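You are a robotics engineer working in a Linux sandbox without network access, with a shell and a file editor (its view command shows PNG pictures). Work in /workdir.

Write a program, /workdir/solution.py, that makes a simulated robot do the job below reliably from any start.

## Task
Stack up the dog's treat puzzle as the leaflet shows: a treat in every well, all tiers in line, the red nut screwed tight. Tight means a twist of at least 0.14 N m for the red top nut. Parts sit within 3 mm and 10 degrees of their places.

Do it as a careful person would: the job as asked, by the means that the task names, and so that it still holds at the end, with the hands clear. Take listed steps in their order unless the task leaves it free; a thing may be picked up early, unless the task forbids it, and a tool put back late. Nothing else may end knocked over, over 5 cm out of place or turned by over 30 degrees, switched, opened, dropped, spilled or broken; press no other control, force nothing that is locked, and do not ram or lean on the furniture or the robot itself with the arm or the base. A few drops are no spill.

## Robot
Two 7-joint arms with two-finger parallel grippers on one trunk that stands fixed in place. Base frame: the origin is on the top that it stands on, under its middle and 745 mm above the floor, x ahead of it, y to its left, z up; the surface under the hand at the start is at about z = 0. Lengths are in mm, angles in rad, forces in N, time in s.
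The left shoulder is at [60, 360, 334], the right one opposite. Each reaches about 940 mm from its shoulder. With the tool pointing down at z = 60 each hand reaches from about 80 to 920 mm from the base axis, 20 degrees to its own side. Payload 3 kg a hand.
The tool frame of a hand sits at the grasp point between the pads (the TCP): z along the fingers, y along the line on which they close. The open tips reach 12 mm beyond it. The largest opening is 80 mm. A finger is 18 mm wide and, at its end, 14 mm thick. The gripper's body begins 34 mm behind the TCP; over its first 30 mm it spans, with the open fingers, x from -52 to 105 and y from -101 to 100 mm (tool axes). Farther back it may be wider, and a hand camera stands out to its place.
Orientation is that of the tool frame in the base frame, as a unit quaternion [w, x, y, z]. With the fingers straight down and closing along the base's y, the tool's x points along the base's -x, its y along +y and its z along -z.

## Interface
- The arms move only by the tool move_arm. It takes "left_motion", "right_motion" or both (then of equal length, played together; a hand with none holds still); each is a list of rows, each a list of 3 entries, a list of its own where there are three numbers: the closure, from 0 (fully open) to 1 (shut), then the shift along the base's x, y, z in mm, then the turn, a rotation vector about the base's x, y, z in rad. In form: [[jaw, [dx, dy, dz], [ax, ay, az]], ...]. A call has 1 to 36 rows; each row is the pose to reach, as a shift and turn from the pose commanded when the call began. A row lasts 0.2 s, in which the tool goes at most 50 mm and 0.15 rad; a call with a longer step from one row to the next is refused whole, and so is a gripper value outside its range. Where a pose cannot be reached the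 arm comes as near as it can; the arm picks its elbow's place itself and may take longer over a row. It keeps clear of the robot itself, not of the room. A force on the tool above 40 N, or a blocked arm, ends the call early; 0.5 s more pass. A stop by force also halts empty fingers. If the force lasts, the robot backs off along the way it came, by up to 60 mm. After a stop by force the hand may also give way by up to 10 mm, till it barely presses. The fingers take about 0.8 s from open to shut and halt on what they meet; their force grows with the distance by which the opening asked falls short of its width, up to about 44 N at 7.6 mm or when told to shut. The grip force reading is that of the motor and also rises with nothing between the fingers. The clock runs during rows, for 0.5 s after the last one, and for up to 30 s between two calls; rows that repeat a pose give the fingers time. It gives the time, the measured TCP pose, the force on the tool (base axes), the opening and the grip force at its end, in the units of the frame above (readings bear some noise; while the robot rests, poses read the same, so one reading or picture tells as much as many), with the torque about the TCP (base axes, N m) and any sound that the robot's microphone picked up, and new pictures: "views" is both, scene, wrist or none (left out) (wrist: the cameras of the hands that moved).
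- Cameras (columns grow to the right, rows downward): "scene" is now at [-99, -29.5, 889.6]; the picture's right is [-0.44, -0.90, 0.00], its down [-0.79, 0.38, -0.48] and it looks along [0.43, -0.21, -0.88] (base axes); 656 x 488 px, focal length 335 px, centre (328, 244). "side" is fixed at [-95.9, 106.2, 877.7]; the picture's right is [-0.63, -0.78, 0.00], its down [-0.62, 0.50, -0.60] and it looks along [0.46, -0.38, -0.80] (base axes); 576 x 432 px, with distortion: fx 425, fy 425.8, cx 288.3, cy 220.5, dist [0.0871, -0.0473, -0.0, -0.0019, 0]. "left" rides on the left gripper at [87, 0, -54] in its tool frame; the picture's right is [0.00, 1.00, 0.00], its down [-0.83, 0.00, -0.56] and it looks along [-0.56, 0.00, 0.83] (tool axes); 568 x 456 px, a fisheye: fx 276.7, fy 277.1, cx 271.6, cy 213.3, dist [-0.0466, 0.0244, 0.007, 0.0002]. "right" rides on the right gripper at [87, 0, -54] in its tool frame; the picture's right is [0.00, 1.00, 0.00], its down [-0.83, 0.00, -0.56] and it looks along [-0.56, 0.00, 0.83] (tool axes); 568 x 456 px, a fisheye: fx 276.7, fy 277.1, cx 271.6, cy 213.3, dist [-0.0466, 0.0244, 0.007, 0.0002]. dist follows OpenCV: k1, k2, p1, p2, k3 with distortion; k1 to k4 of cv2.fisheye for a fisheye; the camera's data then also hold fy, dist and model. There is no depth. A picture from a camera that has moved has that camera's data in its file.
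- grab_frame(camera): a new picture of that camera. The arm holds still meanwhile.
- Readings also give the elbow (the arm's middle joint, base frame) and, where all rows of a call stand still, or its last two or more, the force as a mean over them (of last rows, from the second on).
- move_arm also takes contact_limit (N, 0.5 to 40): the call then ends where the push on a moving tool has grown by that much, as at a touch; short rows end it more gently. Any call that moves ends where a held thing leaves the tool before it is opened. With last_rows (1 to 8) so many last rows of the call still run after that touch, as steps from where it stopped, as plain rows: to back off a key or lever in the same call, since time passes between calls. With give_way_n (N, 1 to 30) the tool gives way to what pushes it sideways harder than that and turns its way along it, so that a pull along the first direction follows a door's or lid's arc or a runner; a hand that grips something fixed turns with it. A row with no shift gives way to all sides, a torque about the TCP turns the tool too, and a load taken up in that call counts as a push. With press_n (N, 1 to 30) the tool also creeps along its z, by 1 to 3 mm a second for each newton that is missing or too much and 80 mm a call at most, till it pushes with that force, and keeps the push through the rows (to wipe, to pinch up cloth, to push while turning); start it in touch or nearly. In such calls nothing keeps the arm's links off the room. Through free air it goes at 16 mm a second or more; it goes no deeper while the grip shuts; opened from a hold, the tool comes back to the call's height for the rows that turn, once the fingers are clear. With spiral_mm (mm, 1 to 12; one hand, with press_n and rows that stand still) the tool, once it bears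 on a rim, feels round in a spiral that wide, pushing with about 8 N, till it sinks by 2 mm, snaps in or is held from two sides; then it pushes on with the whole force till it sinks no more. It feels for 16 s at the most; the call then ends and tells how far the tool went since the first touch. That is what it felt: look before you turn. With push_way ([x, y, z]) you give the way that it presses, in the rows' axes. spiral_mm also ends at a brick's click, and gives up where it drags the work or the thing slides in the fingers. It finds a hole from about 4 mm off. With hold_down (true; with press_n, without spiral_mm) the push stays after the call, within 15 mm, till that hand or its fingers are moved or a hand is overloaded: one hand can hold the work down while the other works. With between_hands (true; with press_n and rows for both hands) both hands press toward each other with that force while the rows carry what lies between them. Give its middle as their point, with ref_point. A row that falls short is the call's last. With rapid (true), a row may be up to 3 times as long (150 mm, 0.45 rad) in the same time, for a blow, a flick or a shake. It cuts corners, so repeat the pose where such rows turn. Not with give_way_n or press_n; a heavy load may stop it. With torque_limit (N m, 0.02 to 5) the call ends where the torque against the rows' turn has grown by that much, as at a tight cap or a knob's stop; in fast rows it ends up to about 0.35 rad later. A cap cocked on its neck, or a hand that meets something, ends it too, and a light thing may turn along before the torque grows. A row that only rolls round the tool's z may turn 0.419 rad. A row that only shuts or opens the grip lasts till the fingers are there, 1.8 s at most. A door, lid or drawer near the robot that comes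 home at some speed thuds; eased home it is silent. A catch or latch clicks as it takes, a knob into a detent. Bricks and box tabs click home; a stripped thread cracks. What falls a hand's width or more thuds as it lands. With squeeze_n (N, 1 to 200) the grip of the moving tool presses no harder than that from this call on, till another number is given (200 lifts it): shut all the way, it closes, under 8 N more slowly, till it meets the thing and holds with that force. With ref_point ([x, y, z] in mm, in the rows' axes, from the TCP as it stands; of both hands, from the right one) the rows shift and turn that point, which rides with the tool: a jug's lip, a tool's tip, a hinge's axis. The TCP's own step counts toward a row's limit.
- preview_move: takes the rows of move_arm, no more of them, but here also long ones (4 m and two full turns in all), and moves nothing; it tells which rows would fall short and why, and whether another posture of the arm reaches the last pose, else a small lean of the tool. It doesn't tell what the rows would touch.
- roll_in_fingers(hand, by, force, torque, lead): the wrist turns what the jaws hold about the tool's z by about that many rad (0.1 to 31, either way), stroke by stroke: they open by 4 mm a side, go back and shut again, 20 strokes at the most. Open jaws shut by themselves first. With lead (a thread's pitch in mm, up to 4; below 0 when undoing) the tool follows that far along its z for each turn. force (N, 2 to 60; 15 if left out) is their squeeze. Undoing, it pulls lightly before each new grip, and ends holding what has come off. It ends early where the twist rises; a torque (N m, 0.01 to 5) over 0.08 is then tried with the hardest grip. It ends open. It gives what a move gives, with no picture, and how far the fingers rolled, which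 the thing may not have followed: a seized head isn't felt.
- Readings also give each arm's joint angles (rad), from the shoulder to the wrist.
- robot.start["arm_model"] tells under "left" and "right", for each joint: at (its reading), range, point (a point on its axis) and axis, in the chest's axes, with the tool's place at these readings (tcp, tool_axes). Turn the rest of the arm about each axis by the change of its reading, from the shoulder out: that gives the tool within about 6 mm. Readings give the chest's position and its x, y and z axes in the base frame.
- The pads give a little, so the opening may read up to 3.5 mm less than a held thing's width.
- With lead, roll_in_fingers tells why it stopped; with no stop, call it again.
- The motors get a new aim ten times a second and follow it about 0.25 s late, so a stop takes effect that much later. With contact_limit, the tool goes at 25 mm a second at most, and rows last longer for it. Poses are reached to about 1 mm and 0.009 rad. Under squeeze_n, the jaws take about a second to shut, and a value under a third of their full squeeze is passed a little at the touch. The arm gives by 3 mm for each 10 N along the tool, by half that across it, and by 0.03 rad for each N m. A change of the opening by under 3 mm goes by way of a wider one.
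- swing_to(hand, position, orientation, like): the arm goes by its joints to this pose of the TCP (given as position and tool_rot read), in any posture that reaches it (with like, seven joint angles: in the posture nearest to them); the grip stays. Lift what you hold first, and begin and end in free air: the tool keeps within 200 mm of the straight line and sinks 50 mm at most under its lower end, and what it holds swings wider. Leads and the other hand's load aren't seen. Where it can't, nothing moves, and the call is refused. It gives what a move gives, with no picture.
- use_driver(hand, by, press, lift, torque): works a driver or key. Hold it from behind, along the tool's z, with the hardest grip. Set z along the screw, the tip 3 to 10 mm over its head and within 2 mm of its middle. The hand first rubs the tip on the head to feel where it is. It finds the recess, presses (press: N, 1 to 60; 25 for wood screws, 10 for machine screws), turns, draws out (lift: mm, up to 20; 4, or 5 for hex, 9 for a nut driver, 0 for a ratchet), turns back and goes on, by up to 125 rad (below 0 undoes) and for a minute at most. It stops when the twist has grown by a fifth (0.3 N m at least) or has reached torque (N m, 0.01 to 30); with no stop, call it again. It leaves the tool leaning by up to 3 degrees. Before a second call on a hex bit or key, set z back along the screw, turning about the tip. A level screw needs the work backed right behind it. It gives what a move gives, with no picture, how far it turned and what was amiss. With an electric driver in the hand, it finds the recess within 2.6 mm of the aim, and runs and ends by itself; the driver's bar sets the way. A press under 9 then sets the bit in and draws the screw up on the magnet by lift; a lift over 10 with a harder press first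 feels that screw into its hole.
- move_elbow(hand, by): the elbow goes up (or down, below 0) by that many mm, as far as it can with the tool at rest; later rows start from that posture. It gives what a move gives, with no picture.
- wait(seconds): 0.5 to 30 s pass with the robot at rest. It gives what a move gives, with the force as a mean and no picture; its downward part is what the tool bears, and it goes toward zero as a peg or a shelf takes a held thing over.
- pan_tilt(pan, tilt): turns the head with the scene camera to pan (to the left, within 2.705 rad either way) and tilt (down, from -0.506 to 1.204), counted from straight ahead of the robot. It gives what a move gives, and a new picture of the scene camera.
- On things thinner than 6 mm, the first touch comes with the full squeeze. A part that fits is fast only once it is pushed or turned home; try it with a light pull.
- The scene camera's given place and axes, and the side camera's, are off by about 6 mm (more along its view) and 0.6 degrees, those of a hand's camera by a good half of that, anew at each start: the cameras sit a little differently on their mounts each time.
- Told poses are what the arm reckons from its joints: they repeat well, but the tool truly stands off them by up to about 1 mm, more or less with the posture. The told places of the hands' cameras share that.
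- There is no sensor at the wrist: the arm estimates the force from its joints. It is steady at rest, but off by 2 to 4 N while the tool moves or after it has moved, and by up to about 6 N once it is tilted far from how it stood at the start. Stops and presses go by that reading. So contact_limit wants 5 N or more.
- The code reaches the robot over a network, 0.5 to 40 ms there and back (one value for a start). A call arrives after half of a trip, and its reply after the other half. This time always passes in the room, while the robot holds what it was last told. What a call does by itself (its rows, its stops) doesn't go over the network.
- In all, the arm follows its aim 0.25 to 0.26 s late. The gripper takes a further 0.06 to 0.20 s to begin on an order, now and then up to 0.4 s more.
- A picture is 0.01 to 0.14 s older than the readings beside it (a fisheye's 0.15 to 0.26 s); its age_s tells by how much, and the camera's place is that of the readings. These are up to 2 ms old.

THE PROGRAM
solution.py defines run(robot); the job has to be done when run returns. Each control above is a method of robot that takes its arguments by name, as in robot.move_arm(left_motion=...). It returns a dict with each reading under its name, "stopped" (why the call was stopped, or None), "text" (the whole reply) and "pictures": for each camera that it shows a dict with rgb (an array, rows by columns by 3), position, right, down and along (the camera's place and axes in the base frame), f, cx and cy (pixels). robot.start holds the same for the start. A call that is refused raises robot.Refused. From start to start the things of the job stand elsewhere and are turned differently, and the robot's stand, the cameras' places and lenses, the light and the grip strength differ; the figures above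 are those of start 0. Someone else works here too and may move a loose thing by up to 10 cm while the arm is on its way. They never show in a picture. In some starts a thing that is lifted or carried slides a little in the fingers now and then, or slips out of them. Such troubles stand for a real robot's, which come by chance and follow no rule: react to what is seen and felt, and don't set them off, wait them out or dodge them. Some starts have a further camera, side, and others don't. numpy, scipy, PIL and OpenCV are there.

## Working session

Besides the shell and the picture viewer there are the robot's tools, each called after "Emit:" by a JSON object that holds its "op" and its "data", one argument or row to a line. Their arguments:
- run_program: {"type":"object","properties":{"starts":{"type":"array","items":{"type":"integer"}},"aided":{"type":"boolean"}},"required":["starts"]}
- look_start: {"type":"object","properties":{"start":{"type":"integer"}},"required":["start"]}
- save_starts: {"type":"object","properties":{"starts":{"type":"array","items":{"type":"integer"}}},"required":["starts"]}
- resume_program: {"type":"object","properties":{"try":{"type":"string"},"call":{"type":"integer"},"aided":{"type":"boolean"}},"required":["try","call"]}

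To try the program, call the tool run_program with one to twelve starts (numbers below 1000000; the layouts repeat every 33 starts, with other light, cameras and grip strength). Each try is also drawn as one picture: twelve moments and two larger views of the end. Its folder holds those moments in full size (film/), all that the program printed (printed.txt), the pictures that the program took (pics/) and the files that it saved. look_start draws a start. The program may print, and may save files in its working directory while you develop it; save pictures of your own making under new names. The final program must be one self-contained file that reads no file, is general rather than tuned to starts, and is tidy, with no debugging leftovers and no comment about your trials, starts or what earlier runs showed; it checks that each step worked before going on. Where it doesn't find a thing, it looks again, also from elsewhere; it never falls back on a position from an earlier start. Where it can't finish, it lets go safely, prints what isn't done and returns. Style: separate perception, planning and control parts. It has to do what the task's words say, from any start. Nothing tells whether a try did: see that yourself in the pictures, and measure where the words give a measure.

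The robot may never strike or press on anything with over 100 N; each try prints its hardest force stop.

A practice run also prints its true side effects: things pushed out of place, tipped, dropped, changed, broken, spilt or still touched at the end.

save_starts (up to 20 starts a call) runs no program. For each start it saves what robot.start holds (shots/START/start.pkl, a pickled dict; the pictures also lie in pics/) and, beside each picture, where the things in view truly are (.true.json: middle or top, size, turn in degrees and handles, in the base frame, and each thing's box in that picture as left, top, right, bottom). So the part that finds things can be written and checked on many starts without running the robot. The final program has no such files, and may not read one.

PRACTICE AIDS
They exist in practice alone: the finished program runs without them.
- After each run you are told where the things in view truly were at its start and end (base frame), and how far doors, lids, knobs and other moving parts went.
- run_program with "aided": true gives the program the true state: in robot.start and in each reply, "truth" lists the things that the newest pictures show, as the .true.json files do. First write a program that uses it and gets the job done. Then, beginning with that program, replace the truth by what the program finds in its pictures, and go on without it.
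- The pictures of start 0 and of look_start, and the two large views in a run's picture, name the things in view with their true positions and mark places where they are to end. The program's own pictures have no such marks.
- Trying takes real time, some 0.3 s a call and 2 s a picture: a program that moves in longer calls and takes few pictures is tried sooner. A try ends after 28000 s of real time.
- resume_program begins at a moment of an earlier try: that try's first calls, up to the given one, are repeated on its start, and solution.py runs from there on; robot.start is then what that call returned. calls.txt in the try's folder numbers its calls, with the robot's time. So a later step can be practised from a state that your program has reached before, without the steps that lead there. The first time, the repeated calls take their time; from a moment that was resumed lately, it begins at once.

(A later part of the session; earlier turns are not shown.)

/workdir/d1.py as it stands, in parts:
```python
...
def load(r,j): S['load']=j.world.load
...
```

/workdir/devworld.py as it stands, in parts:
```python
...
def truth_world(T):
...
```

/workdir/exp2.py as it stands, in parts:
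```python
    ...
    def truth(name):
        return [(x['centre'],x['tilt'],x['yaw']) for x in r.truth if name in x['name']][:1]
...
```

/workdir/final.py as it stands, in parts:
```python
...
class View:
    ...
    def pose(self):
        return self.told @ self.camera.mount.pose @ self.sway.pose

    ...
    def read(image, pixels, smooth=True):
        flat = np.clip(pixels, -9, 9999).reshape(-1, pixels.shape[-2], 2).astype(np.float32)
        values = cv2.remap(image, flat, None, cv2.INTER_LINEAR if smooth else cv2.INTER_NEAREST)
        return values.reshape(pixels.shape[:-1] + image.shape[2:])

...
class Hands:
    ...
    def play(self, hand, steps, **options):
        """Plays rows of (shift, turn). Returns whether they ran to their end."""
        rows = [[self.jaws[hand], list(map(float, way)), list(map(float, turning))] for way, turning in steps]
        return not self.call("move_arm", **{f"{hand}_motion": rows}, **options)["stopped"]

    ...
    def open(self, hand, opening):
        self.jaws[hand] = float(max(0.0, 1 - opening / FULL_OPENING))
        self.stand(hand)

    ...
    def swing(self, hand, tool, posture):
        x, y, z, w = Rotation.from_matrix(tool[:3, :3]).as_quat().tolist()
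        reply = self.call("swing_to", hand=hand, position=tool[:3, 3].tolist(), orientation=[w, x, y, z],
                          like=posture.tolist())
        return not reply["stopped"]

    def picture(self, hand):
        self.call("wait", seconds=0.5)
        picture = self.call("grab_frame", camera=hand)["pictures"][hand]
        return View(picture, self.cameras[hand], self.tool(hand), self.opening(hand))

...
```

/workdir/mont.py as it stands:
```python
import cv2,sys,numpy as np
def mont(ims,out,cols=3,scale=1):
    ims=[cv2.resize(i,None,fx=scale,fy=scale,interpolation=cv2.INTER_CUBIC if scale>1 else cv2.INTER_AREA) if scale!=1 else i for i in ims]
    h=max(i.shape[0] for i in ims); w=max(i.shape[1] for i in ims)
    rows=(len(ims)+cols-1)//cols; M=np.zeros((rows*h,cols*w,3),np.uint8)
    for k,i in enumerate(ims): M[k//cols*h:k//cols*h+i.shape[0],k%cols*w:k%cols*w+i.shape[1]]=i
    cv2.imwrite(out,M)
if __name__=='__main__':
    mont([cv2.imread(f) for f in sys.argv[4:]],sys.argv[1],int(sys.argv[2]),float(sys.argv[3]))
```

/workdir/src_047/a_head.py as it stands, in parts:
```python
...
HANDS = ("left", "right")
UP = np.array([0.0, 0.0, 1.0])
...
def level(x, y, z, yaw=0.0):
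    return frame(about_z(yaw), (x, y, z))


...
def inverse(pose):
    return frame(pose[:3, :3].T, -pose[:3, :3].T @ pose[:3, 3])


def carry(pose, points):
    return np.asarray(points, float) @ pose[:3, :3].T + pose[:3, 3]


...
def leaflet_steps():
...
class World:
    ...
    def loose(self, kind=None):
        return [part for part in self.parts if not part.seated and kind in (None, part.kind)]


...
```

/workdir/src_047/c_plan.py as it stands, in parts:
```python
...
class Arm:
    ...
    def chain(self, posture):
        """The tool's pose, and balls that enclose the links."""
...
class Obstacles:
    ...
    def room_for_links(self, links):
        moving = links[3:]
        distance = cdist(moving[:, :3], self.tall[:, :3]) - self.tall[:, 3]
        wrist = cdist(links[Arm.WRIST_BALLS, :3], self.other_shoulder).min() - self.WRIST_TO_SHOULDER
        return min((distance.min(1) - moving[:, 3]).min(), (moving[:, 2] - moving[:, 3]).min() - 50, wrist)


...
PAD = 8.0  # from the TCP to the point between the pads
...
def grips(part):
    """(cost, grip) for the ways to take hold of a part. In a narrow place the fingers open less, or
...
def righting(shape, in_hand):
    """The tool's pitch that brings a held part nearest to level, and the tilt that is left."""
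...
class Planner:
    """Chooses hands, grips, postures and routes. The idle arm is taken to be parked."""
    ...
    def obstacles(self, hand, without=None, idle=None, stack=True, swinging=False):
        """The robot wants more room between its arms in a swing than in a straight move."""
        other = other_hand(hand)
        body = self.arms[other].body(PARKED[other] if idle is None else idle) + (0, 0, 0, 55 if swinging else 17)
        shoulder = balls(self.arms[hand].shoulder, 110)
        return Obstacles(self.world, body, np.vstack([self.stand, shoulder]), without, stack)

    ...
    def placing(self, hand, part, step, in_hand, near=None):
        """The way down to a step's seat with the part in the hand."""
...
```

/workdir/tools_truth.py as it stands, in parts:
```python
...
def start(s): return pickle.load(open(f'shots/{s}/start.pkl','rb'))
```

View /workdir/runs/047_start161/film.png

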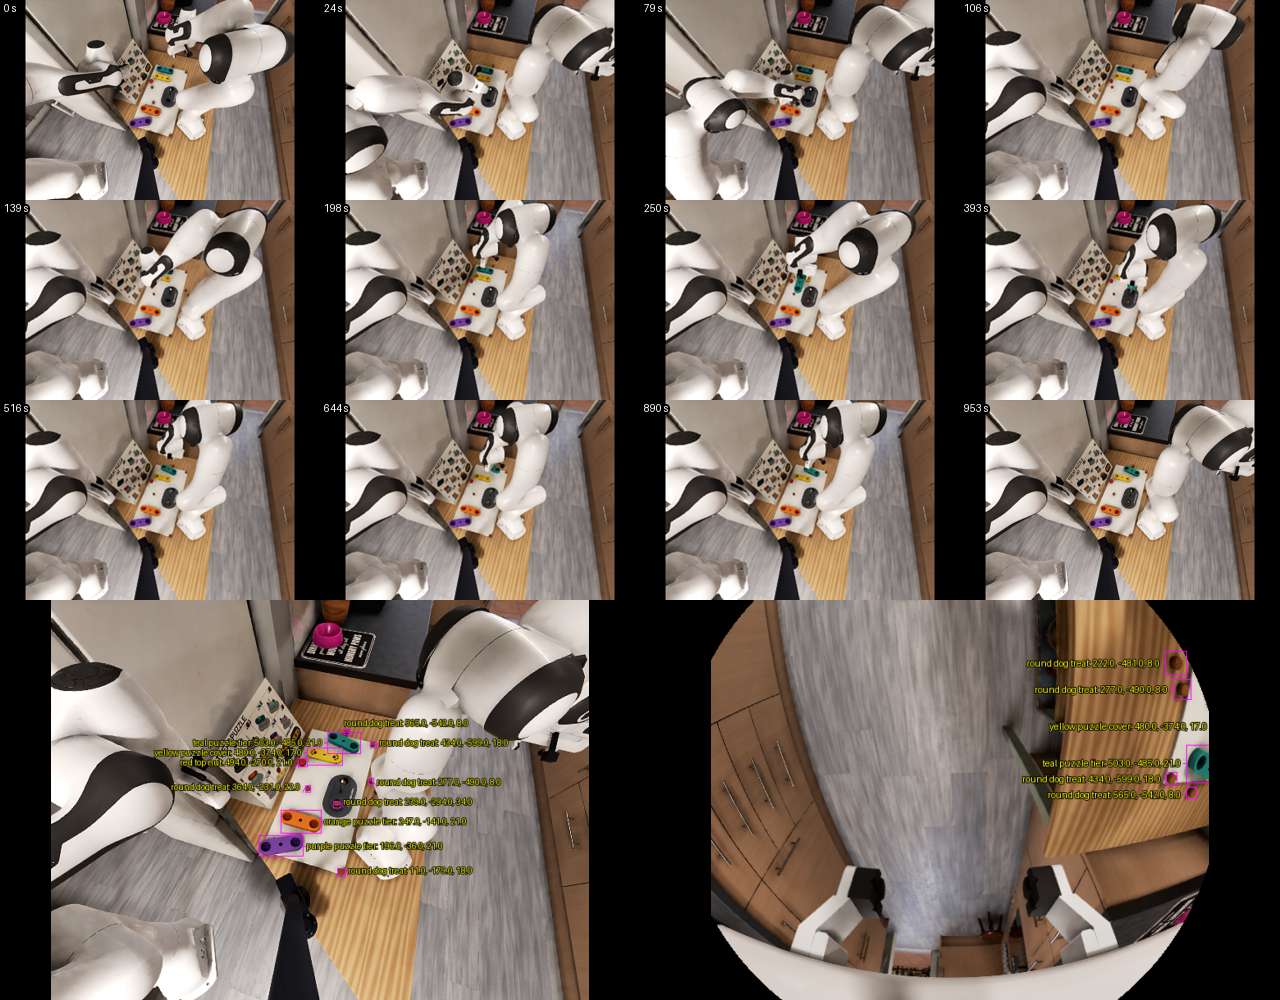

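```bash
cd /workdir; ls -la --time-style=full-iso runs/047_start*/printed.txt; ls runs/047_start161 runs/047_start161/pics | head -40; cat runs/047_start161/calls.txt | awk '{printf "%s %s %s; ", $1,$2,$4}' | sed 's/move_arm/m/g; s/swing_to/S/g; s/grab_frame/G/g; s/wait/w/g' | fold -w 220; cat why.py | head -30; cat rp.py
```

```text
-rw-r--r-- 1 agent agent  44 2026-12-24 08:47:32.615915660 +0000 runs/047_start137/printed.txt
-rw-r--r-- 1 agent agent  44 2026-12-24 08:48:26.563138136 +0000 runs/047_start138/printed.txt
-rw-r--r-- 1 agent agent  44 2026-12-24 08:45:21.057821992 +0000 runs/047_start139/printed.txt
-rw-r--r-- 1 agent agent 625 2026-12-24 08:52:08.334452269 +0000 runs/047_start161/printed.txt
runs/047_start161:
calls.txt
film
film.png
pics
printed.txt
solution.py

runs/047_start161/pics:
000_left.json
000_left.png
000_right.json
000_right.png
000_scene.json
000_scene.png
000_side.json
000_side.png
005_right.json
005_right.png
008_right.json
008_right.png
012_right.json
012_right.png
018_left.json
018_left.png
022_left.json
022_left.png
027_left.json
027_left.png
033_left.json
033_left.png
040_left.json
040_left.png
043_left.json
043_left.png
051_left.json
051_left.png
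054_left.json
054_left.png
061_left.json
1 3.5 S; 2 5.3 S; 3 6.3 w; 4 6.3 G; 5 8.4 S; 6 9.4 w; 7 9.4 G; 8 12.3 S; 9 13.3 w; 10 13.3 G; 11 17.9 S; 12 22.5 S; 13 23.5 w; 14 23.6 G; 15 29.3 S; 16 30.4 w; 17 30.4 G; 18 34.3 S; 19 35.2 m; 20 36.2 w; 21 36.2 G; 22 37
.2 m; 23 38.6 S; 24 39.5 m; 25 40.6 w; 26 40.6 G; 27 66.8 m; 28 71.3 S; 29 72.5 m; 30 73.5 w; 31 73.5 G; 32 75.1 m; 33 76.2 w; 34 76.2 G; 35 79.2 m; 36 81.5 m; 37 82.8 m; 38 85.4 S; 39 86.4 w; 40 86.4 G; 41 87.9 m; 42 89
.0 w; 43 89.0 G; 44 89.8 m; 45 90.7 m; 46 91.6 m; 47 92.9 m; 48 94.0 w; 49 94.0 G; 50 99.0 S; 51 99.9 m; 52 101.9 S; 53 103.0 m; 54 104.1 w; 55 104.1 G; 56 105.7 m; 57 106.7 w; 58 106.8 G; 59 109.7 m; 60 112.2 m; 61 114.
0 m; 62 115.0 w; 63 115.0 G; 64 117.0 m; 65 122.3 S; 66 123.5 m; 67 124.5 w; 68 124.5 G; 69 125.7 m; 70 126.7 m; 71 128.0 m; 72 129.1 m; 73 131.9 S; 74 133.0 w; 75 133.0 G; 76 134.0 m; 77 138.8 S; 78 139.5 m; 79 140.5 w;
 80 140.5 G; 81 147.4 S; 82 148.4 w; 83 148.5 G; 84 154.3 m; 85 158.6 S; 86 161.6 S; 87 162.5 m; 88 163.6 w; 89 163.6 G; 90 167.3 m; 91 168.4 w; 92 168.4 G; 93 172.4 m; 94 174.5 m; 95 175.8 m; 96 178.9 S; 97 179.9 m; 98 
180.9 w; 99 180.9 G; 100 182.4 m; 101 183.4 w; 102 183.4 G; 103 184.3 m; 104 185.2 m; 105 186.1 m; 106 187.4 m; 107 188.5 w; 108 188.5 G; 109 190.9 m; 110 193.8 S; 111 197.3 S; 112 198.4 m; 113 199.4 w; 114 199.5 G; 115 
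203.1 m; 116 204.2 w; 117 204.2 G; 118 208.5 m; 119 209.8 m; 120 211.2 m; 121 212.2 w; 122 212.2 G; 123 225.0 S; 124 226.0 w; 125 226.0 G; 126 227.2 m; 127 228.6 m; 128 229.5 m; 129 230.4 m; 130 236.2 S; 131 237.1 m; 132
 238.2 w; 133 238.2 G; 134 239.7 m; 135 240.7 w; 136 240.7 G; 137 243.7 m; 138 245.6 m; 139 246.9 m; 140 249.1 S; 141 250.2 m; 142 251.2 w; 143 251.2 G; 144 252.7 m; 145 257.8 m; 146 274.7 m; 147 275.7 w; 148 275.8 G; 14
9 276.6 m; 150 277.7 m; 151 294.6 m; 152 295.6 w; 153 295.6 G; 154 296.4 m; 155 297.5 m; 156 314.4 m; 157 315.4 w; 158 315.4 G; 159 316.3 m; 160 317.3 m; 161 320.6 m; 162 321.6 w; 163 321.6 G; 164 322.4 m; 165 324.1 m; 1
66 325.2 w; 167 325.2 G; 168 339.7 m; 169 343.7 S; 170 344.6 m; 171 345.6 w; 172 345.6 G; 173 347.0 m; 174 348.3 m; 175 349.8 m; 176 350.7 m; 177 355.9 S; 178 356.8 m; 179 357.9 w; 180 357.9 G; 181 359.2 m; 182 360.2 w; 
183 360.2 G; 184 363.0 m; 185 364.3 m; 186 365.6 m; 187 367.8 S; 188 368.9 m; 189 369.9 w; 190 369.9 G; 191 371.5 m; 192 376.1 m; 193 393.2 m; 194 394.2 w; 195 394.2 G; 196 395.1 m; 197 396.1 m; 198 410.3 m; 199 411.3 w;
 200 411.3 G; 201 412.3 m; 202 413.5 m; 203 430.4 m; 204 431.4 w; 205 431.4 G; 206 432.2 m; 207 433.2 m; 208 443.6 m; 209 444.6 w; 210 444.7 G; 211 445.5 m; 212 447.0 m; 213 448.0 w; 214 448.0 G; 215 464.7 S; 216 465.8 m
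; 217 466.9 w; 218 466.9 G; 219 468.8 m; 220 469.6 m; 221 470.6 m; 222 471.5 m; 223 478.4 S; 224 479.3 m; 225 480.3 w; 226 480.4 G; 227 481.7 m; 228 482.8 w; 229 482.8 G; 230 484.6 m; 231 490.1 S; 232 490.8 m; 233 491.8 
w; 234 491.8 G; 235 494.7 m; 236 495.7 w; 237 495.7 G; 238 499.3 m; 239 500.9 m; 240 502.9 m; 241 504.9 w; 242 506.1 m; 243 508.2 S; 244 509.2 w; 245 509.2 G; 246 510.8 S; 247 511.9 w; 248 511.9 G; 249 516.2 S; 250 517.2
 w; 251 517.2 G; 252 523.8 S; 253 524.8 w; 254 524.8 G; 255 536.7 S; 256 538.0 m; 257 539.0 w; 258 539.1 G; 259 543.1 m; 260 544.1 w; 261 544.1 G; 262 548.1 m; 263 550.1 S; 264 551.1 w; 265 551.1 G; 266 555.1 S; 267 556.
1 w; 268 556.1 G; 269 562.3 S; 270 563.3 w; 271 563.3 G; 272 580.3 S; 273 581.1 m; 274 582.1 w; 275 582.1 G; 276 586.0 m; 277 587.1 w; 278 587.1 G; 279 591.4 m; 280 592.7 m; 281 594.0 m; 282 595.0 w; 283 595.1 G; 284 608
.2 S; 285 609.2 w; 286 609.2 G; 287 610.4 m; 288 611.7 m; 289 613.1 m; 290 614.0 m; 291 619.4 S; 292 620.4 m; 293 621.4 w; 294 621.4 G; 295 622.9 m; 296 623.9 w; 297 623.9 G; 298 627.0 m; 299 628.8 m; 300 630.1 m; 301 63
1.2 w; 302 631.2 G; 303 642.9 S; 304 643.9 w; 305 643.9 G; 306 645.2 m; 307 646.5 m; 308 647.4 m; 309 648.3 m; 310 653.8 S; 311 654.7 m; 312 655.7 w; 313 655.7 G; 314 657.2 m; 315 658.2 w; 316 658.2 G; 317 660.0 m; 318 6
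61.4 m; 319 662.7 m; 320 663.7 w; 321 663.7 G; 322 675.3 S; 323 676.3 w; 324 676.3 G; 325 677.5 m; 326 678.9 m; 327 680.3 m; 328 681.4 m; 329 686.7 S; 330 687.7 m; 331 688.7 w; 332 688.7 G; 333 690.3 m; 334 691.3 w; 335 
691.3 G; 336 694.3 m; 337 696.2 m; 338 697.5 m; 339 698.5 w; 340 698.5 G; 341 710.0 S; 342 711.0 w; 343 711.0 G; 344 712.4 m; 345 713.6 m; 346 714.6 m; 347 715.6 m; 348 720.8 S; 349 721.7 m; 350 722.7 w; 351 722.8 G; 352
 724.2 m; 353 725.2 w; 354 725.2 G; 355 727.0 m; 356 728.4 m; 357 729.7 m; 358 730.7 w; 359 730.7 G; 360 741.9 S; 361 743.0 w; 362 743.0 G; 363 744.2 m; 364 745.5 m; 365 746.4 m; 366 747.3 m; 367 752.3 S; 368 753.2 m; 36
9 754.2 w; 370 754.3 G; 371 755.7 m; 372 756.7 w; 373 756.7 G; 374 759.8 m; 375 760.9 m; 376 762.2 m; 377 763.2 w; 378 763.3 G; 379 774.6 S; 380 775.6 w; 381 775.6 G; 382 776.9 m; 383 778.2 m; 384 779.1 m; 385 780.0 m; 3
86 785.0 S; 387 785.9 m; 388 786.9 w; 389 786.9 G; 390 788.3 m; 391 789.3 w; 392 789.4 G; 393 792.3 m; 394 793.4 m; 395 794.7 m; 396 795.7 w; 397 795.8 G; 398 806.6 S; 399 807.7 w; 400 807.7 G; 401 808.9 m; 402 810.2 m; 
403 811.1 m; 404 812.1 m; 405 817.1 S; 406 818.0 m; 407 819.0 w; 408 819.0 G; 409 820.4 m; 410 821.4 w; 411 821.4 G; 412 824.0 m; 413 825.6 m; 414 827.0 m; 415 828.0 w; 416 828.0 G; 417 836.4 S; 418 837.5 w; 419 837.5 G;
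 420 838.6 m; 421 839.9 m; 422 841.3 m; 423 842.3 m; 424 846.1 S; 425 847.0 m; 426 848.1 w; 427 848.1 G; 428 849.4 m; 429 850.4 w; 430 850.5 G; 431 853.0 m; 432 854.6 m; 433 856.7 m; 434 858.7 w; 435 859.8 m; 436 862.0 S
; 437 863.0 w; 438 863.0 G; 439 865.1 S; 440 866.1 w; 441 866.2 G; 442 871.6 S; 443 872.6 w; 444 872.6 G; 445 879.5 S; 446 880.5 w; 447 880.5 G; 448 889.9 S; 449 891.0 m; 450 892.0 w; 451 892.0 G; 452 895.3 m; 453 896.3 
w; 454 896.3 G; 455 899.6 m; 456 901.6 S; 457 902.6 w; 458 902.7 G; 459 907.3 S; 460 908.4 w; 461 908.4 G; 462 915.2 S; 463 916.2 w; 464 916.2 G; 465 929.2 S; 466 929.9 m; 467 930.9 w; 468 931.0 G; 469 934.1 m; 470 935.2
 w; 471 935.2 G; 472 938.6 m; 473 940.2 m; 474 941.5 m; 475 942.5 w; 476 942.5 G; 477 943.9 S; 478 945.0 w; 479 945.0 G; 480 946.1 m; 481 947.4 m; 482 948.3 m; 483 949.2 m; 484 952.5 S; from rp import *
import sys
m=boot(sys.argv[1],own=True); P=print
f=lambda v,k=0:'['+' '.join(f'{x:.{k}f}' for x in v)+']'
R=m.Planner.route
def route(s,hand,a,b,boxes,idle=None,refused=()):
    r=R(s,hand,a,b,boxes,idle,refused)
    if r is None:
        arm=s.arms[hand]; P(len(m.R.log),'NOROUTE',hand,len(refused))
        for q in (a,b):
            T,links=arm.chain(q); o,w=(s.obstacles(hand,idle=idle,swinging=k) for k in (0,1))
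            P('    ',f(T[:3,3]),f(T[:3,2],1),f(q,1),'room',f([o.room(T,boxes),w.room(T,boxes)]),'links',f([o.room_for_links(links),w.room_for_links(links)]))
    return r
m.Planner.route=route
A=m.Planner.adjust
def adjust(s,pick,before):
    r=A(s,pick,before)
    if not r: P(len(m.R.log),'adjust no',pick.part.kind,f((pick.part.pose-before)[:3,3],1),f(m.turn_between(before,pick.part.pose),2),'reach',pick.reach is not None)
    return r
m.Planner.adjust=adjust
M=m.Hands.move
def move(s,hand,goal,*a,**k):
    r=M(s,hand,goal,*a,**k); o=m.R.log[-1][2]
    t=[l for l in o['text'].split('\n') if 'out of reach' in l]
    if t: P(len(m.R.log)-1,'short',hand,f(goal[:3,3]),f(goal[:3,2],1),f(s.posture(hand),1),t[0].split('can:')[1][:110],'' if r else 'FAILED')
    return r
m.Hands.move=move
play(m)
"""Offline replay: from rp import *; hooks; play(run, upto)"""
import sys,pickle,numpy as np,glob
from mont import mont
np.set_printoptions(precision=1,suppress=True,linewidth=220)
def boot(run,own=True):
    """own: the code that made the run; else the present one"""
    src=open(f'runs/{run}/solution.py').read() if own else ''.join(open(f).read() for f in ('src/a_head.py','src/b_see.py','src/c_plan.py','src/d_control.py','devlog.py'))
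    G={'__name__':'sol'}; import types; m=types.ModuleType('sol'); sys.modules['sol']=m; G=m.__dict__
    exec(compile(src,'sol','exec'),G); G['_REPLAY']=None
    for f in ('devworld.py','devsee.py'): exec(compile(open(f).read(),f,'exec'),G)
    G['LOG']=m._load(run); return m
class Off:
    offline=1
    class Refused(Exception): pass
    def __getattr__(s,n):
        def f(**k): raise SystemExit('end of log')
        return f
def hook(m,name,after,cls=None):
    o=cls or m; g=getattr(o,name)
    def h(*a,**k):
        r=g(*a,**k); after(r,*a); return r
    setattr(o,name,h)
def play(m,upto=None,quiet=True):
    if quiet:
        m.print=lambda *a,**k:None
    I=m.Job.__init__
    def init(s,robot): I(s,robot); m.JOB=s; m.R=robot
    m.Job.__init__=init
    try: m.run(Off(),m.LOG[:upto])
    except SystemExit as e: print('--',e)
```

```bash
cd /workdir; ls runs/047_start161/pics | grep png | tr '\n' ' '; python3 - <<'E'
import glob,json,numpy as np
np.set_printoptions(precision=2,suppress=True,linewidth=200)
for f in sorted(glob.glob('runs/047_start161/pics/*.json')):
    j=json.load(open(f)); n=f.split('/')[-1]
    if 'scene' in n or 'side' in n: continue
    r,d,a=(np.array(j[k]) for k in ('right','down','along'))
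    z=-0.56*d+0.83*a; x=-0.83*d-0.56*a; z/=np.linalg.norm(z); x/=np.linalg.norm(x)
    p=np.array(j['position'])-87*x+54*z
    print(n[:-5],'tcp',p.round(0),'x',x,'z',z)
E
```

```text
000_left.png 000_right.png 000_scene.png 000_side.png 005_right.png 008_right.png 012_right.png 018_left.png 022_left.png 027_left.png 033_left.png 040_left.png 043_left.png 051_left.png 054_left.png 061_left.png 068_right.png 072_right.png 078_right.png 084_right.png 092_right.png 098_right.png 102_right.png 109_left.png 113_left.png 121_left.png 124_left.png 131_left.png 138_right.png 141_right.png 147_right.png 151_right.png 160_right.png 163_right.png 171_right.png 177_right.png 183_right.png 189_right.png 194_right.png 198_right.png 204_right.png 213_right.png 216_right.png 223_right.png 229_right.png 234_right.png 240_right.png 245_right.png 249_right.png 254_right.png 262_right.png 265_right.png 271_right.png 274_right.png 282_right.png 285_right.png 289_right.png 292_right.png 296_right.png 300_right.png 304_right.png 307_right.png 310_right.png 315_right.png 318_right.png 323_right.png 326_right.png 335_right.png 338_right.png 343_right.png 347_right.png 355_right.png 358_right.png 363_right.png 366_right.png 375_right.png 378_right.png 383_right.png 386_right.png 395_right.png 398_right.png 403_right.png 406_right.png 415_right.png 418_right.png 423_right.png 426_right.png 434_right.png 437_right.png 443_right.png 446_right.png 454_right.png 457_right.png 462_right.png 466_right.png 474_right.png 477_right.png 485_right.png 488_right.png 491_right.png 494_right.png 499_right.png 502_right.png 506_right.png 509_right.png 512_right.png 516_right.png 519_right.png 525_right.png 528_right.png 000_left tcp [410. -10. 259.] x [-1.  0. -0.] z [ 0.  0. -1.]
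000_right tcp [ 433. -487.  276.] x [-1.  0. -0.] z [ 0.  0. -1.]
005_right tcp [ 514. -475.  227.] x [-0.8   0.22  0.55] z [-0.53  0.15 -0.83]
008_right tcp [ 282. -528.  227.] x [0.   0.83 0.56] z [-0.    0.56 -0.83]
012_right tcp [ 364. -275.  227.] x [-0.22 -0.8   0.56] z [-0.14 -0.54 -0.83]
018_left tcp [ 310. -229.  226.] x [ 0.42 -0.72  0.55] z [ 0.27 -0.48 -0.83]
022_left tcp [ 189. -138.  225.] x [-0.83  0.    0.56] z [-0.56  0.   -0.83]
027_left tcp [ 313. -316.  167.] x [ 0.87  0.5  -0.  ] z [-0.  0. -1.]
033_left tcp [ 317. -332.  167.] x [ 1.   -0.01  0.  ] z [ 0. -0. -1.]
040_left tcp [ 323. -193.  111.] x [-0.97  0.    0.25] z [-0.25  0.   -0.97]
043_left tcp [ 306. -196.   50.] x [-0.97 -0.    0.26] z [-0.26  0.   -0.97]
051_left tcp [ 325. -373.  169.] x [-0.97  0.    0.25] z [-0.25 -0.01 -0.97]
054_left tcp [ 322. -374.   76.] x [-0.97 -0.    0.26] z [-0.26  0.01 -0.97]
061_left tcp [ 324. -374.  145.] x [-0.97  0.    0.25] z [-0.25  0.   -0.97]
068_right tcp [ 220. -514.   77.] x [0.15 0.67 0.73] z [ 0.16  0.71 -0.68]
072_right tcp [ 228. -470.   35.] x [0.15 0.67 0.73] z [ 0.16  0.71 -0.68]
078_right tcp [ 219. -514.   77.] x [0.15 0.67 0.73] z [ 0.16  0.71 -0.69]
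084_right tcp [ 359. -224.   74.] x [ 0.34 -0.58  0.74] z [ 0.37 -0.64 -0.67]
092_right tcp [ 400. -208.  125.] x [-0.72 -0.42  0.55] z [-0.48 -0.28 -0.83]
098_right tcp [ 387. -224.  130.] x [ 0.97  0.26 -0.  ] z [-0. -0. -1.]
102_right tcp [ 351. -209.  130.] x [-0.5   0.87 -0.01] z [ 0.   -0.01 -1.  ]
109_left tcp [ 410. -243.  110.] x [-0.93  0.25 -0.26] z [ 0.25 -0.07 -0.96]
113_left tcp [ 422. -249.   52.] x [-0.93  0.25 -0.26] z [ 0.26 -0.07 -0.96]
121_left tcp [ 246. -298.  169.] x [ 0.25  0.93 -0.26] z [-0.07 -0.25 -0.97]
124_left tcp [ 248. -297.   76.] x [ 0.24  0.93 -0.26] z [-0.07 -0.25 -0.97]
131_left tcp [ 249. -295.  145.] x [ 0.24  0.93 -0.26] z [-0.07 -0.25 -0.97]
138_right tcp [ 549. -441.  110.] x [-0.71 -0.71 -0.  ] z [-0.02  0.02 -1.  ]
141_right tcp [ 546. -438.   54.] x [-0.71 -0.71 -0.01] z [ 0.03 -0.01 -1.  ]
147_right tcp [ 544. -435.  115.] x [-0.71 -0.71 -0.  ] z [ 0.02 -0.02 -1.  ]
151_right tcp [ 507. -484.   75.] x [-0.87 -0.5   0.  ] z [-0. -0. -1.]
160_right tcp [ 567. -441.  112.] x [ 0.85  0.47 -0.26] z [-0.19 -0.2  -0.96]
163_right tcp [ 551. -456.   54.] x [ 0.85  0.46 -0.27] z [-0.19 -0.2  -0.96]
171_right tcp [ 384. -313.  174.] x [ 0.67 -0.69 -0.26] z [-0.24  0.13 -0.96]
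177_right tcp [ 318. -375.   68.] x [ 0.62 -0.74 -0.27] z [-0.2   0.18 -0.96]
183_right tcp [ 316. -373.   68.] x [ 0.66 -0.7  -0.27] z [-0.24  0.14 -0.96]
189_right tcp [ 310. -372.   67.] x [ 0.63 -0.73 -0.28] z [-0.22  0.19 -0.96]
194_right tcp [ 313. -370.   68.] x [ 0.68 -0.68 -0.27] z [-0.24  0.15 -0.96]
198_right tcp [ 312. -371.  192.] x [ 0.67 -0.69 -0.27] z [-0.23  0.14 -0.96]
204_right tcp [ 458. -511.   78.] x [-0.84 -0.48 -0.26] z [ 0.23  0.13 -0.96]
213_right tcp [ 567. -440.  112.] x [ 0.85  0.46 -0.26] z [-0.19 -0.2  -0.96]
216_right tcp [ 549. -456.   53.] x [ 0.85  0.46 -0.26] z [-0.19 -0.19 -0.96]
223_right tcp [ 383. -315.  173.] x [ 0.66 -0.7  -0.26] z [-0.24  0.13 -0.96]
229_right tcp [ 322. -379.   80.] x [ 0.68 -0.67 -0.28] z [-0.25  0.16 -0.96]
234_right tcp [ 319. -381.   81.] x [ 0.66 -0.69 -0.29] z [-0.25  0.15 -0.96]
240_right tcp [ 320. -377.   79.] x [ 0.68 -0.68 -0.29] z [-0.26  0.16 -0.95]
245_right tcp [ 320. -378.   79.] x [ 0.69 -0.66 -0.3 ] z [-0.26  0.16 -0.95]
249_right tcp [ 317. -380.  190.] x [ 0.65 -0.71 -0.26] z [-0.23  0.13 -0.96]
254_right tcp [ 459. -511.   78.] x [-0.84 -0.49 -0.25] z [ 0.22  0.13 -0.97]
262_right tcp [ 507. -484.  114.] x [-0.87 -0.5  -0.  ] z [ 0.  0. -1.]
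265_right tcp [ 508. -483.   53.] x [-0.87 -0.5  -0.  ] z [ 0.  0. -1.]
271_right tcp [ 535. -468.  114.] x [-0.87 -0.5  -0.  ] z [ 0.  0. -1.]
274_right tcp [ 534. -468.   53.] x [-0.87 -0.5  -0.  ] z [ 0.  0. -1.]
282_right tcp [ 574. -480.  177.] x [-0.8   0.21  0.56] z [-0.54  0.14 -0.83]
285_right tcp [ 574. -481.  129.] x [-0.8   0.21  0.56] z [-0.54  0.14 -0.83]
289_right tcp [ 550. -488.  133.] x [ 0.71 -0.71 -0.  ] z [-0.  0. -1.]
292_right tcp [ 539. -448.  133.] x [ 0.25  0.97 -0.  ] z [ 0. -0. -1.]
296_right tcp [ 532. -471.  113.] x [-0.87 -0.5  -0.  ] z [ 0.    0.01 -1.  ]
300_right tcp [ 533. -470.   53.] x [-0.86 -0.5  -0.01] z [ 0.01  0.   -1.  ]
304_right tcp [ 573. -479.  129.] x [-0.8   0.21  0.56] z [-0.54  0.15 -0.83]
307_right tcp [ 545. -490.  135.] x [ 0.5  -0.87 -0.  ] z [-0.  0. -1.]
310_right tcp [ 539. -445.  135.] x [ 0.26  0.97 -0.01] z [ 0.   -0.01 -1.  ]
315_right tcp [ 511. -487.  116.] x [-0.87 -0.49  0.  ] z [-0.02  0.04 -1.  ]
318_right tcp [ 509. -483.   53.] x [-0.86 -0.51  0.  ] z [ 0.   -0.01 -1.  ]
323_right tcp [ 511. -488.  115.] x [-0.87 -0.5  -0.  ] z [-0.03  0.05 -1.  ]
326_right tcp [ 482. -498.   74.] x [-0.87 -0.5  -0.  ] z [-0.  0. -1.]
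335_right tcp [ 506. -484.  114.] x [-0.87 -0.5  -0.  ] z [ 0.  0. -1.]
338_right tcp [ 505. -485.   53.] x [-0.87 -0.5  -0.  ] z [ 0.  0. -1.]
343_right tcp [ 506. -485.  114.] x [-0.86 -0.51 -0.01] z [ 0.01  0.01 -1.  ]
347_right tcp [ 506. -484.   73.] x [-0.87 -0.5  -0.01] z [ 0.01  0.01 -1.  ]
355_right tcp [ 506. -483.  113.] x [-0.87 -0.5  -0.01] z [ 0.    0.01 -1.  ]
358_right tcp [ 507. -485.   53.] x [-0.87 -0.5   0.  ] z [ 0. -0. -1.]
363_right tcp [ 506. -483.  114.] x [-0.87 -0.5  -0.01] z [ 0.01  0.01 -1.  ]
366_right tcp [ 507. -484.   73.] x [-0.87 -0.5   0.  ] z [-0.  0. -1.]
375_right tcp [ 506. -485.  114.] x [-0.87 -0.5  -0.  ] z [ 0.  0. -1.]
378_right tcp [ 506. -485.   53.] x [-0.87 -0.5  -0.  ] z [ 0.  0. -1.]
383_right tcp [ 506. -485.  115.] x [-0.87 -0.49 -0.  ] z [ 0.  0. -1.]
386_right tcp [ 505. -484.   73.] x [-0.87 -0.5  -0.01] z [ 0.01  0.01 -1.  ]
395_right tcp [ 507. -484.  114.] x [-0.86 -0.51 -0.  ] z [ 0.  0. -1.]
398_right tcp [ 506. -484.   53.] x [-0.87 -0.5  -0.01] z [ 0.    0.01 -1.  ]
403_right tcp [ 507. -484.  114.] x [-0.86 -0.51 -0.  ] z [ 0.  0. -1.]
406_right tcp [ 507. -484.   73.] x [-0.87 -0.5  -0.  ] z [ 0.  0. -1.]
415_right tcp [ 506. -484.  113.] x [-0.86 -0.51 -0.01] z [ 0.  0. -1.]
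418_right tcp [ 506. -485.   53.] x [-0.86 -0.51 -0.01] z [ 0.  0. -1.]
423_right tcp [ 506. -485.  114.] x [-0.86 -0.51 -0.  ] z [ 0.    0.01 -1.  ]
426_right tcp [ 506. -484.   72.] x [-0.87 -0.5  -0.  ] z [ 0.  0. -1.]
434_right tcp [ 506. -483.  114.] x [-0.86 -0.51 -0.  ] z [ 0.  0. -1.]
437_right tcp [ 506. -484.   52.] x [-0.87 -0.5  -0.  ] z [ 0.  0. -1.]
443_right tcp [ 507. -484.  115.] x [-0.87 -0.5  -0.  ] z [ 0.  0. -1.]
446_right tcp [ 506. -484.   73.] x [-0.87 -0.5  -0.01] z [ 0.01  0.01 -1.  ]
454_right tcp [ 506. -484.  114.] x [-0.86 -0.51 -0.  ] z [ 0.  0. -1.]
457_right tcp [ 506. -484.   52.] x [-0.87 -0.5  -0.  ] z [ 0.  0. -1.]
462_right tcp [ 506. -485.  115.] x [-0.87 -0.5  -0.01] z [ 0.01  0.01 -1.  ]
466_right tcp [ 506. -483.   73.] x [-0.87 -0.5  -0.  ] z [ 0.  0. -1.]
474_right tcp [ 506. -483.  113.] x [-0.86 -0.51 -0.  ] z [ 0.  0. -1.]
477_right tcp [ 507. -485.   53.] x [-0.87 -0.5  -0.  ] z [ 0.  0. -1.]
485_right tcp [ 546. -495.  177.] x [-0.8   0.22  0.55] z [-0.53  0.15 -0.83]
488_right tcp [ 545. -496.  128.] x [-0.8   0.22  0.55] z [-0.53  0.15 -0.83]
491_right tcp [ 526. -497.  134.] x [ 0.87 -0.5  -0.  ] z [-0.  0. -1.]
494_right tcp [ 511. -461.  133.] x [ 0.26  0.97 -0.01] z [ 0.   -0.01 -1.  ]
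499_right tcp [ 504. -485.  114.] x [-0.87 -0.49 -0.  ] z [ 0.  0. -1.]
502_right tcp [ 505. -482.   53.] x [-0.87 -0.49 -0.  ] z [ 0.  0. -1.]
506_right tcp [ 546. -493.  129.] x [-0.8   0.22  0.56] z [-0.54  0.15 -0.83]
509_right tcp [ 526. -495.  135.] x [ 0.87 -0.5  -0.01] z [-0.  0. -1.]
512_right tcp [ 511. -459.  135.] x [ 0.26  0.97 -0.  ] z [ 0. -0. -1.]
516_right tcp [ 483. -499.  116.] x [-0.87 -0.49  0.01] z [-0.02  0.03 -1.  ]
519_right tcp [ 481. -497.   53.] x [-0.88 -0.48 -0.  ] z [-0.02  0.04 -1.  ]
525_right tcp [ 481. -495.  115.] x [-0.87 -0.49 -0.  ] z [ 0.01 -0.   -1.  ]
528_right tcp [ 482. -498.   73.] x [-0.87 -0.5  -0.01] z [ 0.01  0.01 -1.  ]
```

```bash
cd /workdir; P=runs/047_start161/pics; python3 mont.py v/a.png 4 0.75 $P/{163,171,177,183,189,194,198,204,216,223,229,245}_right.png
```

```text
(no output)
```

View /workdir/v/a.png

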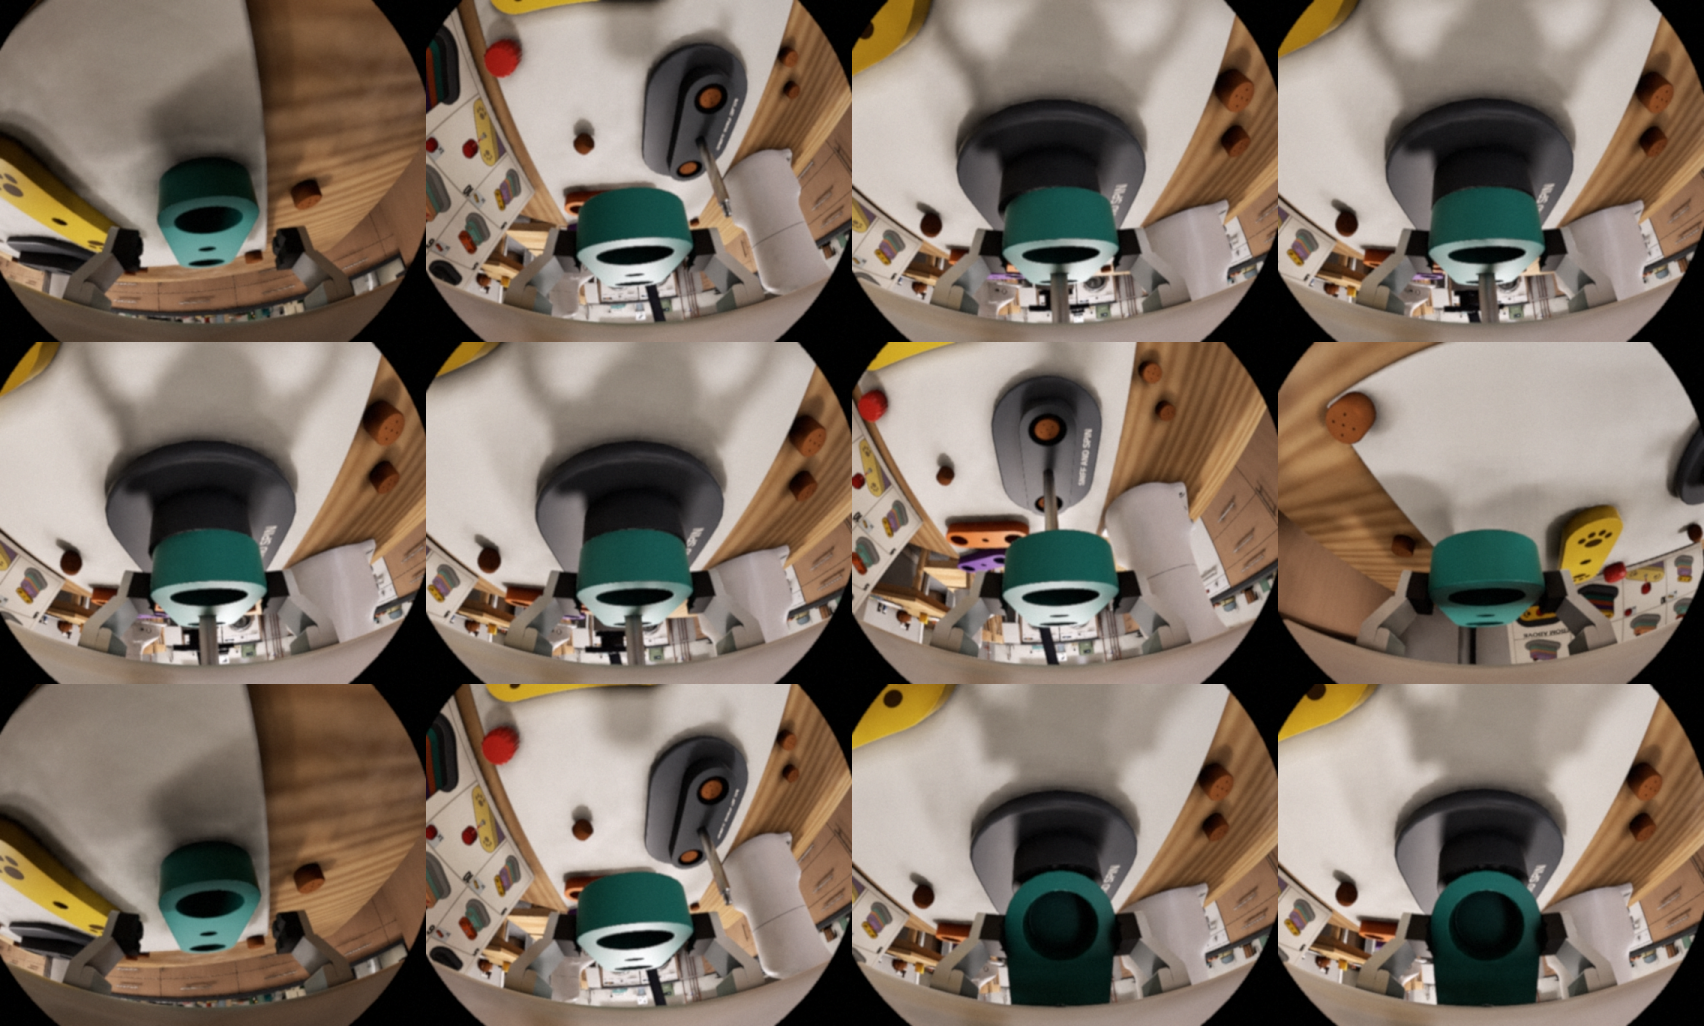

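```bash
cd /workdir; cat > y17.py <<'E'
import sys,time,pickle,numpy as np
for S in ('src_035','src'):
  for f in (S+'/a_head.py',S+'/c_plan.py','devworld.py'): exec(compile(open(f).read(),f,'exec'))
  from tools_truth import truth,start
  np.set_printoptions(precision=2,suppress=True,linewidth=200)
  for s in (29,):
    st=start(s); w=truth_world(truth(s)); P=Planner(st,w)
    steps=leaflet_steps()
    for step in steps:
      if step.kind in ('teal','yellow'):
        part=w.loose(step.kind)[0]; part.pose=level(*part.pose[:3,3],0)
        seen=set()
        for hand in HANDS:
          out=[]
          for cost,g in sorted(grips(part),key=lambda c:c[0]):
            key=(hand,tuple(np.round(g.in_hand,2).ravel()+0.0))
            if key in seen or not g.square or cost>3: continue
            seen.add(key)
            r=P.placing(hand,part,step,g.in_hand)
            if r: out.append((cost+r.cost,cost,carry(inverse(g.in_hand),PAD*UP)[0],np.degrees(righting(part.shape,g.in_hand)[0]),r.posture,P.obstacles(hand,part,stack=False).room_for_links(P.arms[hand].chain(r.posture)[1])))
          print(S,step.kind,hand,len(out))
          for o in sorted(out,key=lambda o:o[0])[:8:2]: print('    total %.1f grip %.1f off %.0f pitch %.0f'%o[:4],o[4],'links %.0f'%o[5])
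E
time python3 y17.py; cat runs/031_start62/trace.txt | head -60
```

```text
src_035 teal left 14
    total 3.2 grip 2.1 off -28 pitch 15 [1.18 1.14 0.02 0.64 0.16 1.57 0.38] links 17
    total 4.1 grip 1.6 off 39 pitch 0 [ 1.05  0.87  0.26  1.19 -0.14  1.06  0.49] links 7
    total 4.3 grip 1.8 off 46 pitch 0 [ 1.04  0.9   0.27  1.14 -0.16  1.09  0.49] links 8
    total 4.4 grip 1.9 off 52 pitch 0 [ 1.04  0.93  0.28  1.09 -0.17  1.11  0.49] links 9
src_035 teal right 6
    total 4.7 grip 2.7 off -52 pitch -15 [ 0.12 -0.46 -0.26  2.96 -0.01  0.88 -2.44] links 42
    total 5.2 grip 2.1 off -52 pitch -15 [-0.74 -0.57  0.71  2.96  0.63  0.98 -2.96] links 42
    total 6.2 grip 2.6 off 46 pitch -15 [-0.64 -0.54  0.64  2.95  0.5   0.98 -2.81] links 42
src_035 yellow left 128
    total 2.0 grip 0.4 off 15 pitch 0 [ 0.72  0.98  0.81  1.26 -0.71  1.18  0.78] links 15
    total 2.1 grip 0.6 off 0 pitch 0 [ 1.02  0.74  0.28  1.43 -0.15  0.96 -2.61] links 8
    total 2.1 grip 0.6 off -0 pitch 0 [ 1.03  0.74  0.27  1.43 -0.13  0.95  0.52] links 7
    total 2.2 grip 0.4 off -15 pitch 0 [ 0.84  0.9   0.6   1.28 -0.51  1.12 -2.44] links 7
src_035 yellow right 52
    total 4.1 grip 2.1 off 52 pitch -15 [-0.74 -0.56  0.71  2.96  0.63  0.97 -2.96] links 42
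    total 4.1 grip 2.1 off 52 pitch 15 [-0.75 -0.57  0.72  2.96  0.64  0.97  0.18] links 42
    total 4.2 grip 2.7 off -52 pitch -15 [-0.12 -0.44  0.02  2.96  0.14  0.88 -2.55] links 42
    total 4.2 grip 2.7 off 52 pitch 15 [-0.07 -0.44 -0.04  2.96  0.11  0.88  0.61] links 42
src teal left 14
    total 3.2 grip 2.1 off -28 pitch 15 [1.18 1.14 0.02 0.64 0.16 1.57 0.38] links 17
    total 4.1 grip 1.6 off 39 pitch 0 [ 1.05  0.87  0.26  1.19 -0.14  1.06  0.49] links 7
    total 4.3 grip 1.8 off 46 pitch 0 [ 1.04  0.9   0.27  1.14 -0.16  1.09  0.49] links 8
    total 4.4 grip 1.9 off 52 pitch 0 [ 1.04  0.93  0.28  1.09 -0.17  1.11  0.49] links 9
src teal right 24
    total 4.7 grip 2.7 off -52 pitch -15 [ 0.12 -0.46 -0.26  2.96 -0.01  0.88 -2.44] links 42
    total 5.2 grip 2.1 off -52 pitch -15 [-0.74 -0.57  0.71  2.96  0.63  0.98 -2.96] links 42
    total 6.2 grip 2.6 off 46 pitch -15 [-0.64 -0.54  0.64  2.95  0.5   0.98 -2.81] links 42
    total 9.2 grip 1.5 off 28 pitch 15 [-2.27  1.14  1.86  2.97 -0.93  1.23  1.39] links 33
src yellow left 128
    total 2.0 grip 0.4 off 15 pitch 0 [ 0.72  0.98  0.81  1.26 -0.71  1.18  0.78] links 15
    total 2.1 grip 0.6 off 0 pitch 0 [ 1.02  0.74  0.28  1.43 -0.15  0.96 -2.61] links 8
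    total 2.1 grip 0.6 off -0 pitch 0 [ 1.03  0.74  0.27  1.43 -0.13  0.95  0.52] links 7
    total 2.2 grip 0.4 off -15 pitch 0 [ 0.84  0.9   0.6   1.28 -0.51  1.12 -2.44] links 7
src yellow right 78
    total 4.1 grip 2.1 off 52 pitch -15 [-0.74 -0.56  0.71  2.96  0.63  0.97 -2.96] links 42
    total 4.1 grip 2.1 off 52 pitch 15 [-0.75 -0.57  0.72  2.96  0.64  0.97  0.18] links 42
    total 4.2 grip 2.7 off -52 pitch -15 [-0.12 -0.44  0.02  2.96  0.14  0.88 -2.55] links 42
    total 4.2 grip 2.7 off 52 pitch 15 [-0.07 -0.44 -0.04  2.96  0.11  0.88  0.61] links 42
27 t45 survey 13 parts; mounts [-0.0 1.6 -0.7] [-0.4 -0.0 -7.2]
38 t84 take treat l [300.2 -195.3 18.1] tilt 0  
50 t95   check treat True 1v [0.1 0.1] true off [-0.7 -0.0 0.5] tilt 0
56 t105 take treat r [235.5 -445.0 15.3] tilt 92 REPLAN RELAY
69 t124 take treat r [276.1 -490.2 7.5] tilt 0  RELAY
93 t152 take treat r [235.2 -445.0 15.1] tilt 91  RELAY
134 t212 take treat l [432.5 -251.1 18.2] tilt 0  
147 t224   check treat True 1v [-0.6 0.9] true off [0.7 0.0 0.5] tilt 0
159 t245 take teal r [544.8 -437.8 20.6] tilt 0  
188 t297 take teal r [505.3 -484.0 20.8] tilt 0  
198 t312   check teal True 1v [-0.3 -0.1 -1.3 -0.3] true off [0.0 0.0 0.0] tilt 0 yaw 0
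209 t331 take treat l [364.3 -231.7 17.9] tilt 0  
223 t345   check treat True 1v [0.1 -0.5] true off [0.7 -0.0 0.5] tilt 0
243 t380 take treat l [11.0 -179.9 18.1] tilt 0  
257 t396   check treat True 1v [0.2 -1.4] true off [-0.0 2.1 0.5] tilt 0
268 t412 take orange l [248.0 -141.6 21.8] tilt 0  
279 t428   check orange True 1v [0.7 0.0 1.1 -0.1] true off [0.0 0.0 0.0] tilt 0 yaw 0
291 t450 take treat r [564.5 -541.3 7.7] tilt 0  
303 t461   check treat True 1v [-0.2 -0.5] true off [0.0 0.7 0.5] tilt 0
313 t486 take treat r [434.6 -599.9 17.7] tilt 0  RELAY
334 t512 take treat l [377.2 -245.5 18.3] tilt 0  
347 t524   check treat True 1v [0.6 -0.6] true off [-0.7 -0.0 0.5] tilt 0
358 t538 take purple l [196.7 -36.6 22.1] tilt 0  
369 t552   check purple True 1v [-0.2 -0.5 1.0 0.1] true off [0.0 0.0 0.0] tilt 0 yaw 0
381 t578 take treat r [221.8 -479.7 9.4] tilt 3  RELAY
404 t608 take treat l [377.7 -244.2 18.0] tilt 0  
417 t621   check treat True 1v [0.2 -0.2] true off [0.7 -0.0 0.5] tilt 0
430 t640 take treat l [110.2 -203.0 22.1] tilt 90  RELAY
465 t693 take treat l [334.1 -201.7 22.3] tilt 89  RELAY
495 t734 take treat l [378.5 -232.4 18.0] tilt 0  
508 t749   check treat True 1v [-0.7 0.1] true off [1.4 -0.7 0.5] tilt 180
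520 t768 take yellow r [480.3 -375.1 17.3] tilt 0  
532 t782   check yellow True 1v [-0.3 -0.9 0.0 -0.3] true off [0.0 0.0 0.0] tilt 0 yaw 0
543 t800 take red l [494.1 -271.6 21.6] tilt 0  
569 t1046   check red True 1v [0.5 -0.2 1.8 0.1] true off [0.0 0.0 0.8] tilt 0
real	0m3.762s
user	0m3.902s
sys	0m0.040s
```

```bash
cd /workdir; cat exp7.py; cat > solution.py <<'E'
import numpy as np
def run(robot):
    s=robot.start; print(s.get('text','')[:1500]); print('stopped',s.get('stopped'))
    rows=[[1.0,[0,0,-2.0*k],[0,0,0]] for k in range(1,5)]
    o=robot.preview_move(right_motion=rows); print('PREVIEW',o['text'][:900])
    o=robot.move_arm(right_motion=rows,contact_limit=20); print('MOVE',o['text'][:1200])
E
```

```text
def run(robot):
    robot=_Logged(robot)
    try: probe(robot)
    finally: _pickle.dump(_slim(robot.log),open('log.pkl','wb'))
def probe(r):
    np.set_printoptions(precision=2,suppress=True,linewidth=200)
    job=Job(r); H=job.hands; y=np.radians(-45); job.world=W=World(level(400,-223,10,y),level(357,-265,10,y),level(561,-132,0,y))
    W.parts=[Part(k,level(357,-265,z,y),True) for k,z in (('teal',55),('orange',77))]+[Part('red',level(626,-344,21)),Part('yellow',level(661,-439,13,.6)),Part('treat',level(539,-191,17.5)),Part('treat',level(157,-228,7.5))]
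    job.planner=P=Planner(r.start,W); H.jaws['left']=1.0; H.jaws['right']=.58
    G=frame(np.diag([1.,-1,-1]),(26.7,0,7.4)); W.load=Load('left',Part('purple',H.tool('left')@G),G,False); job.steps=job.steps[8:]
    if _FORCE:
        R=Planner.route; at=H.tool('left')
        Planner.route=lambda s,*a: None if apart(at,H.tool('left'))<20 else R(s,*a)
    job.TRIES=10
    try: job.persist(job.advance,job.steps[0]); job.finish()
    except DeadEnd as e: print(e)
    for n,k,o in r.log[1:32]:
        if n in ('swing_to','move_arm') and isinstance(o,dict): print(n,np.array(o['left_position']).round(),np.array(o['left_joint angles']),str(o['stopped'] or '')[:30])
_FORCE=False
```

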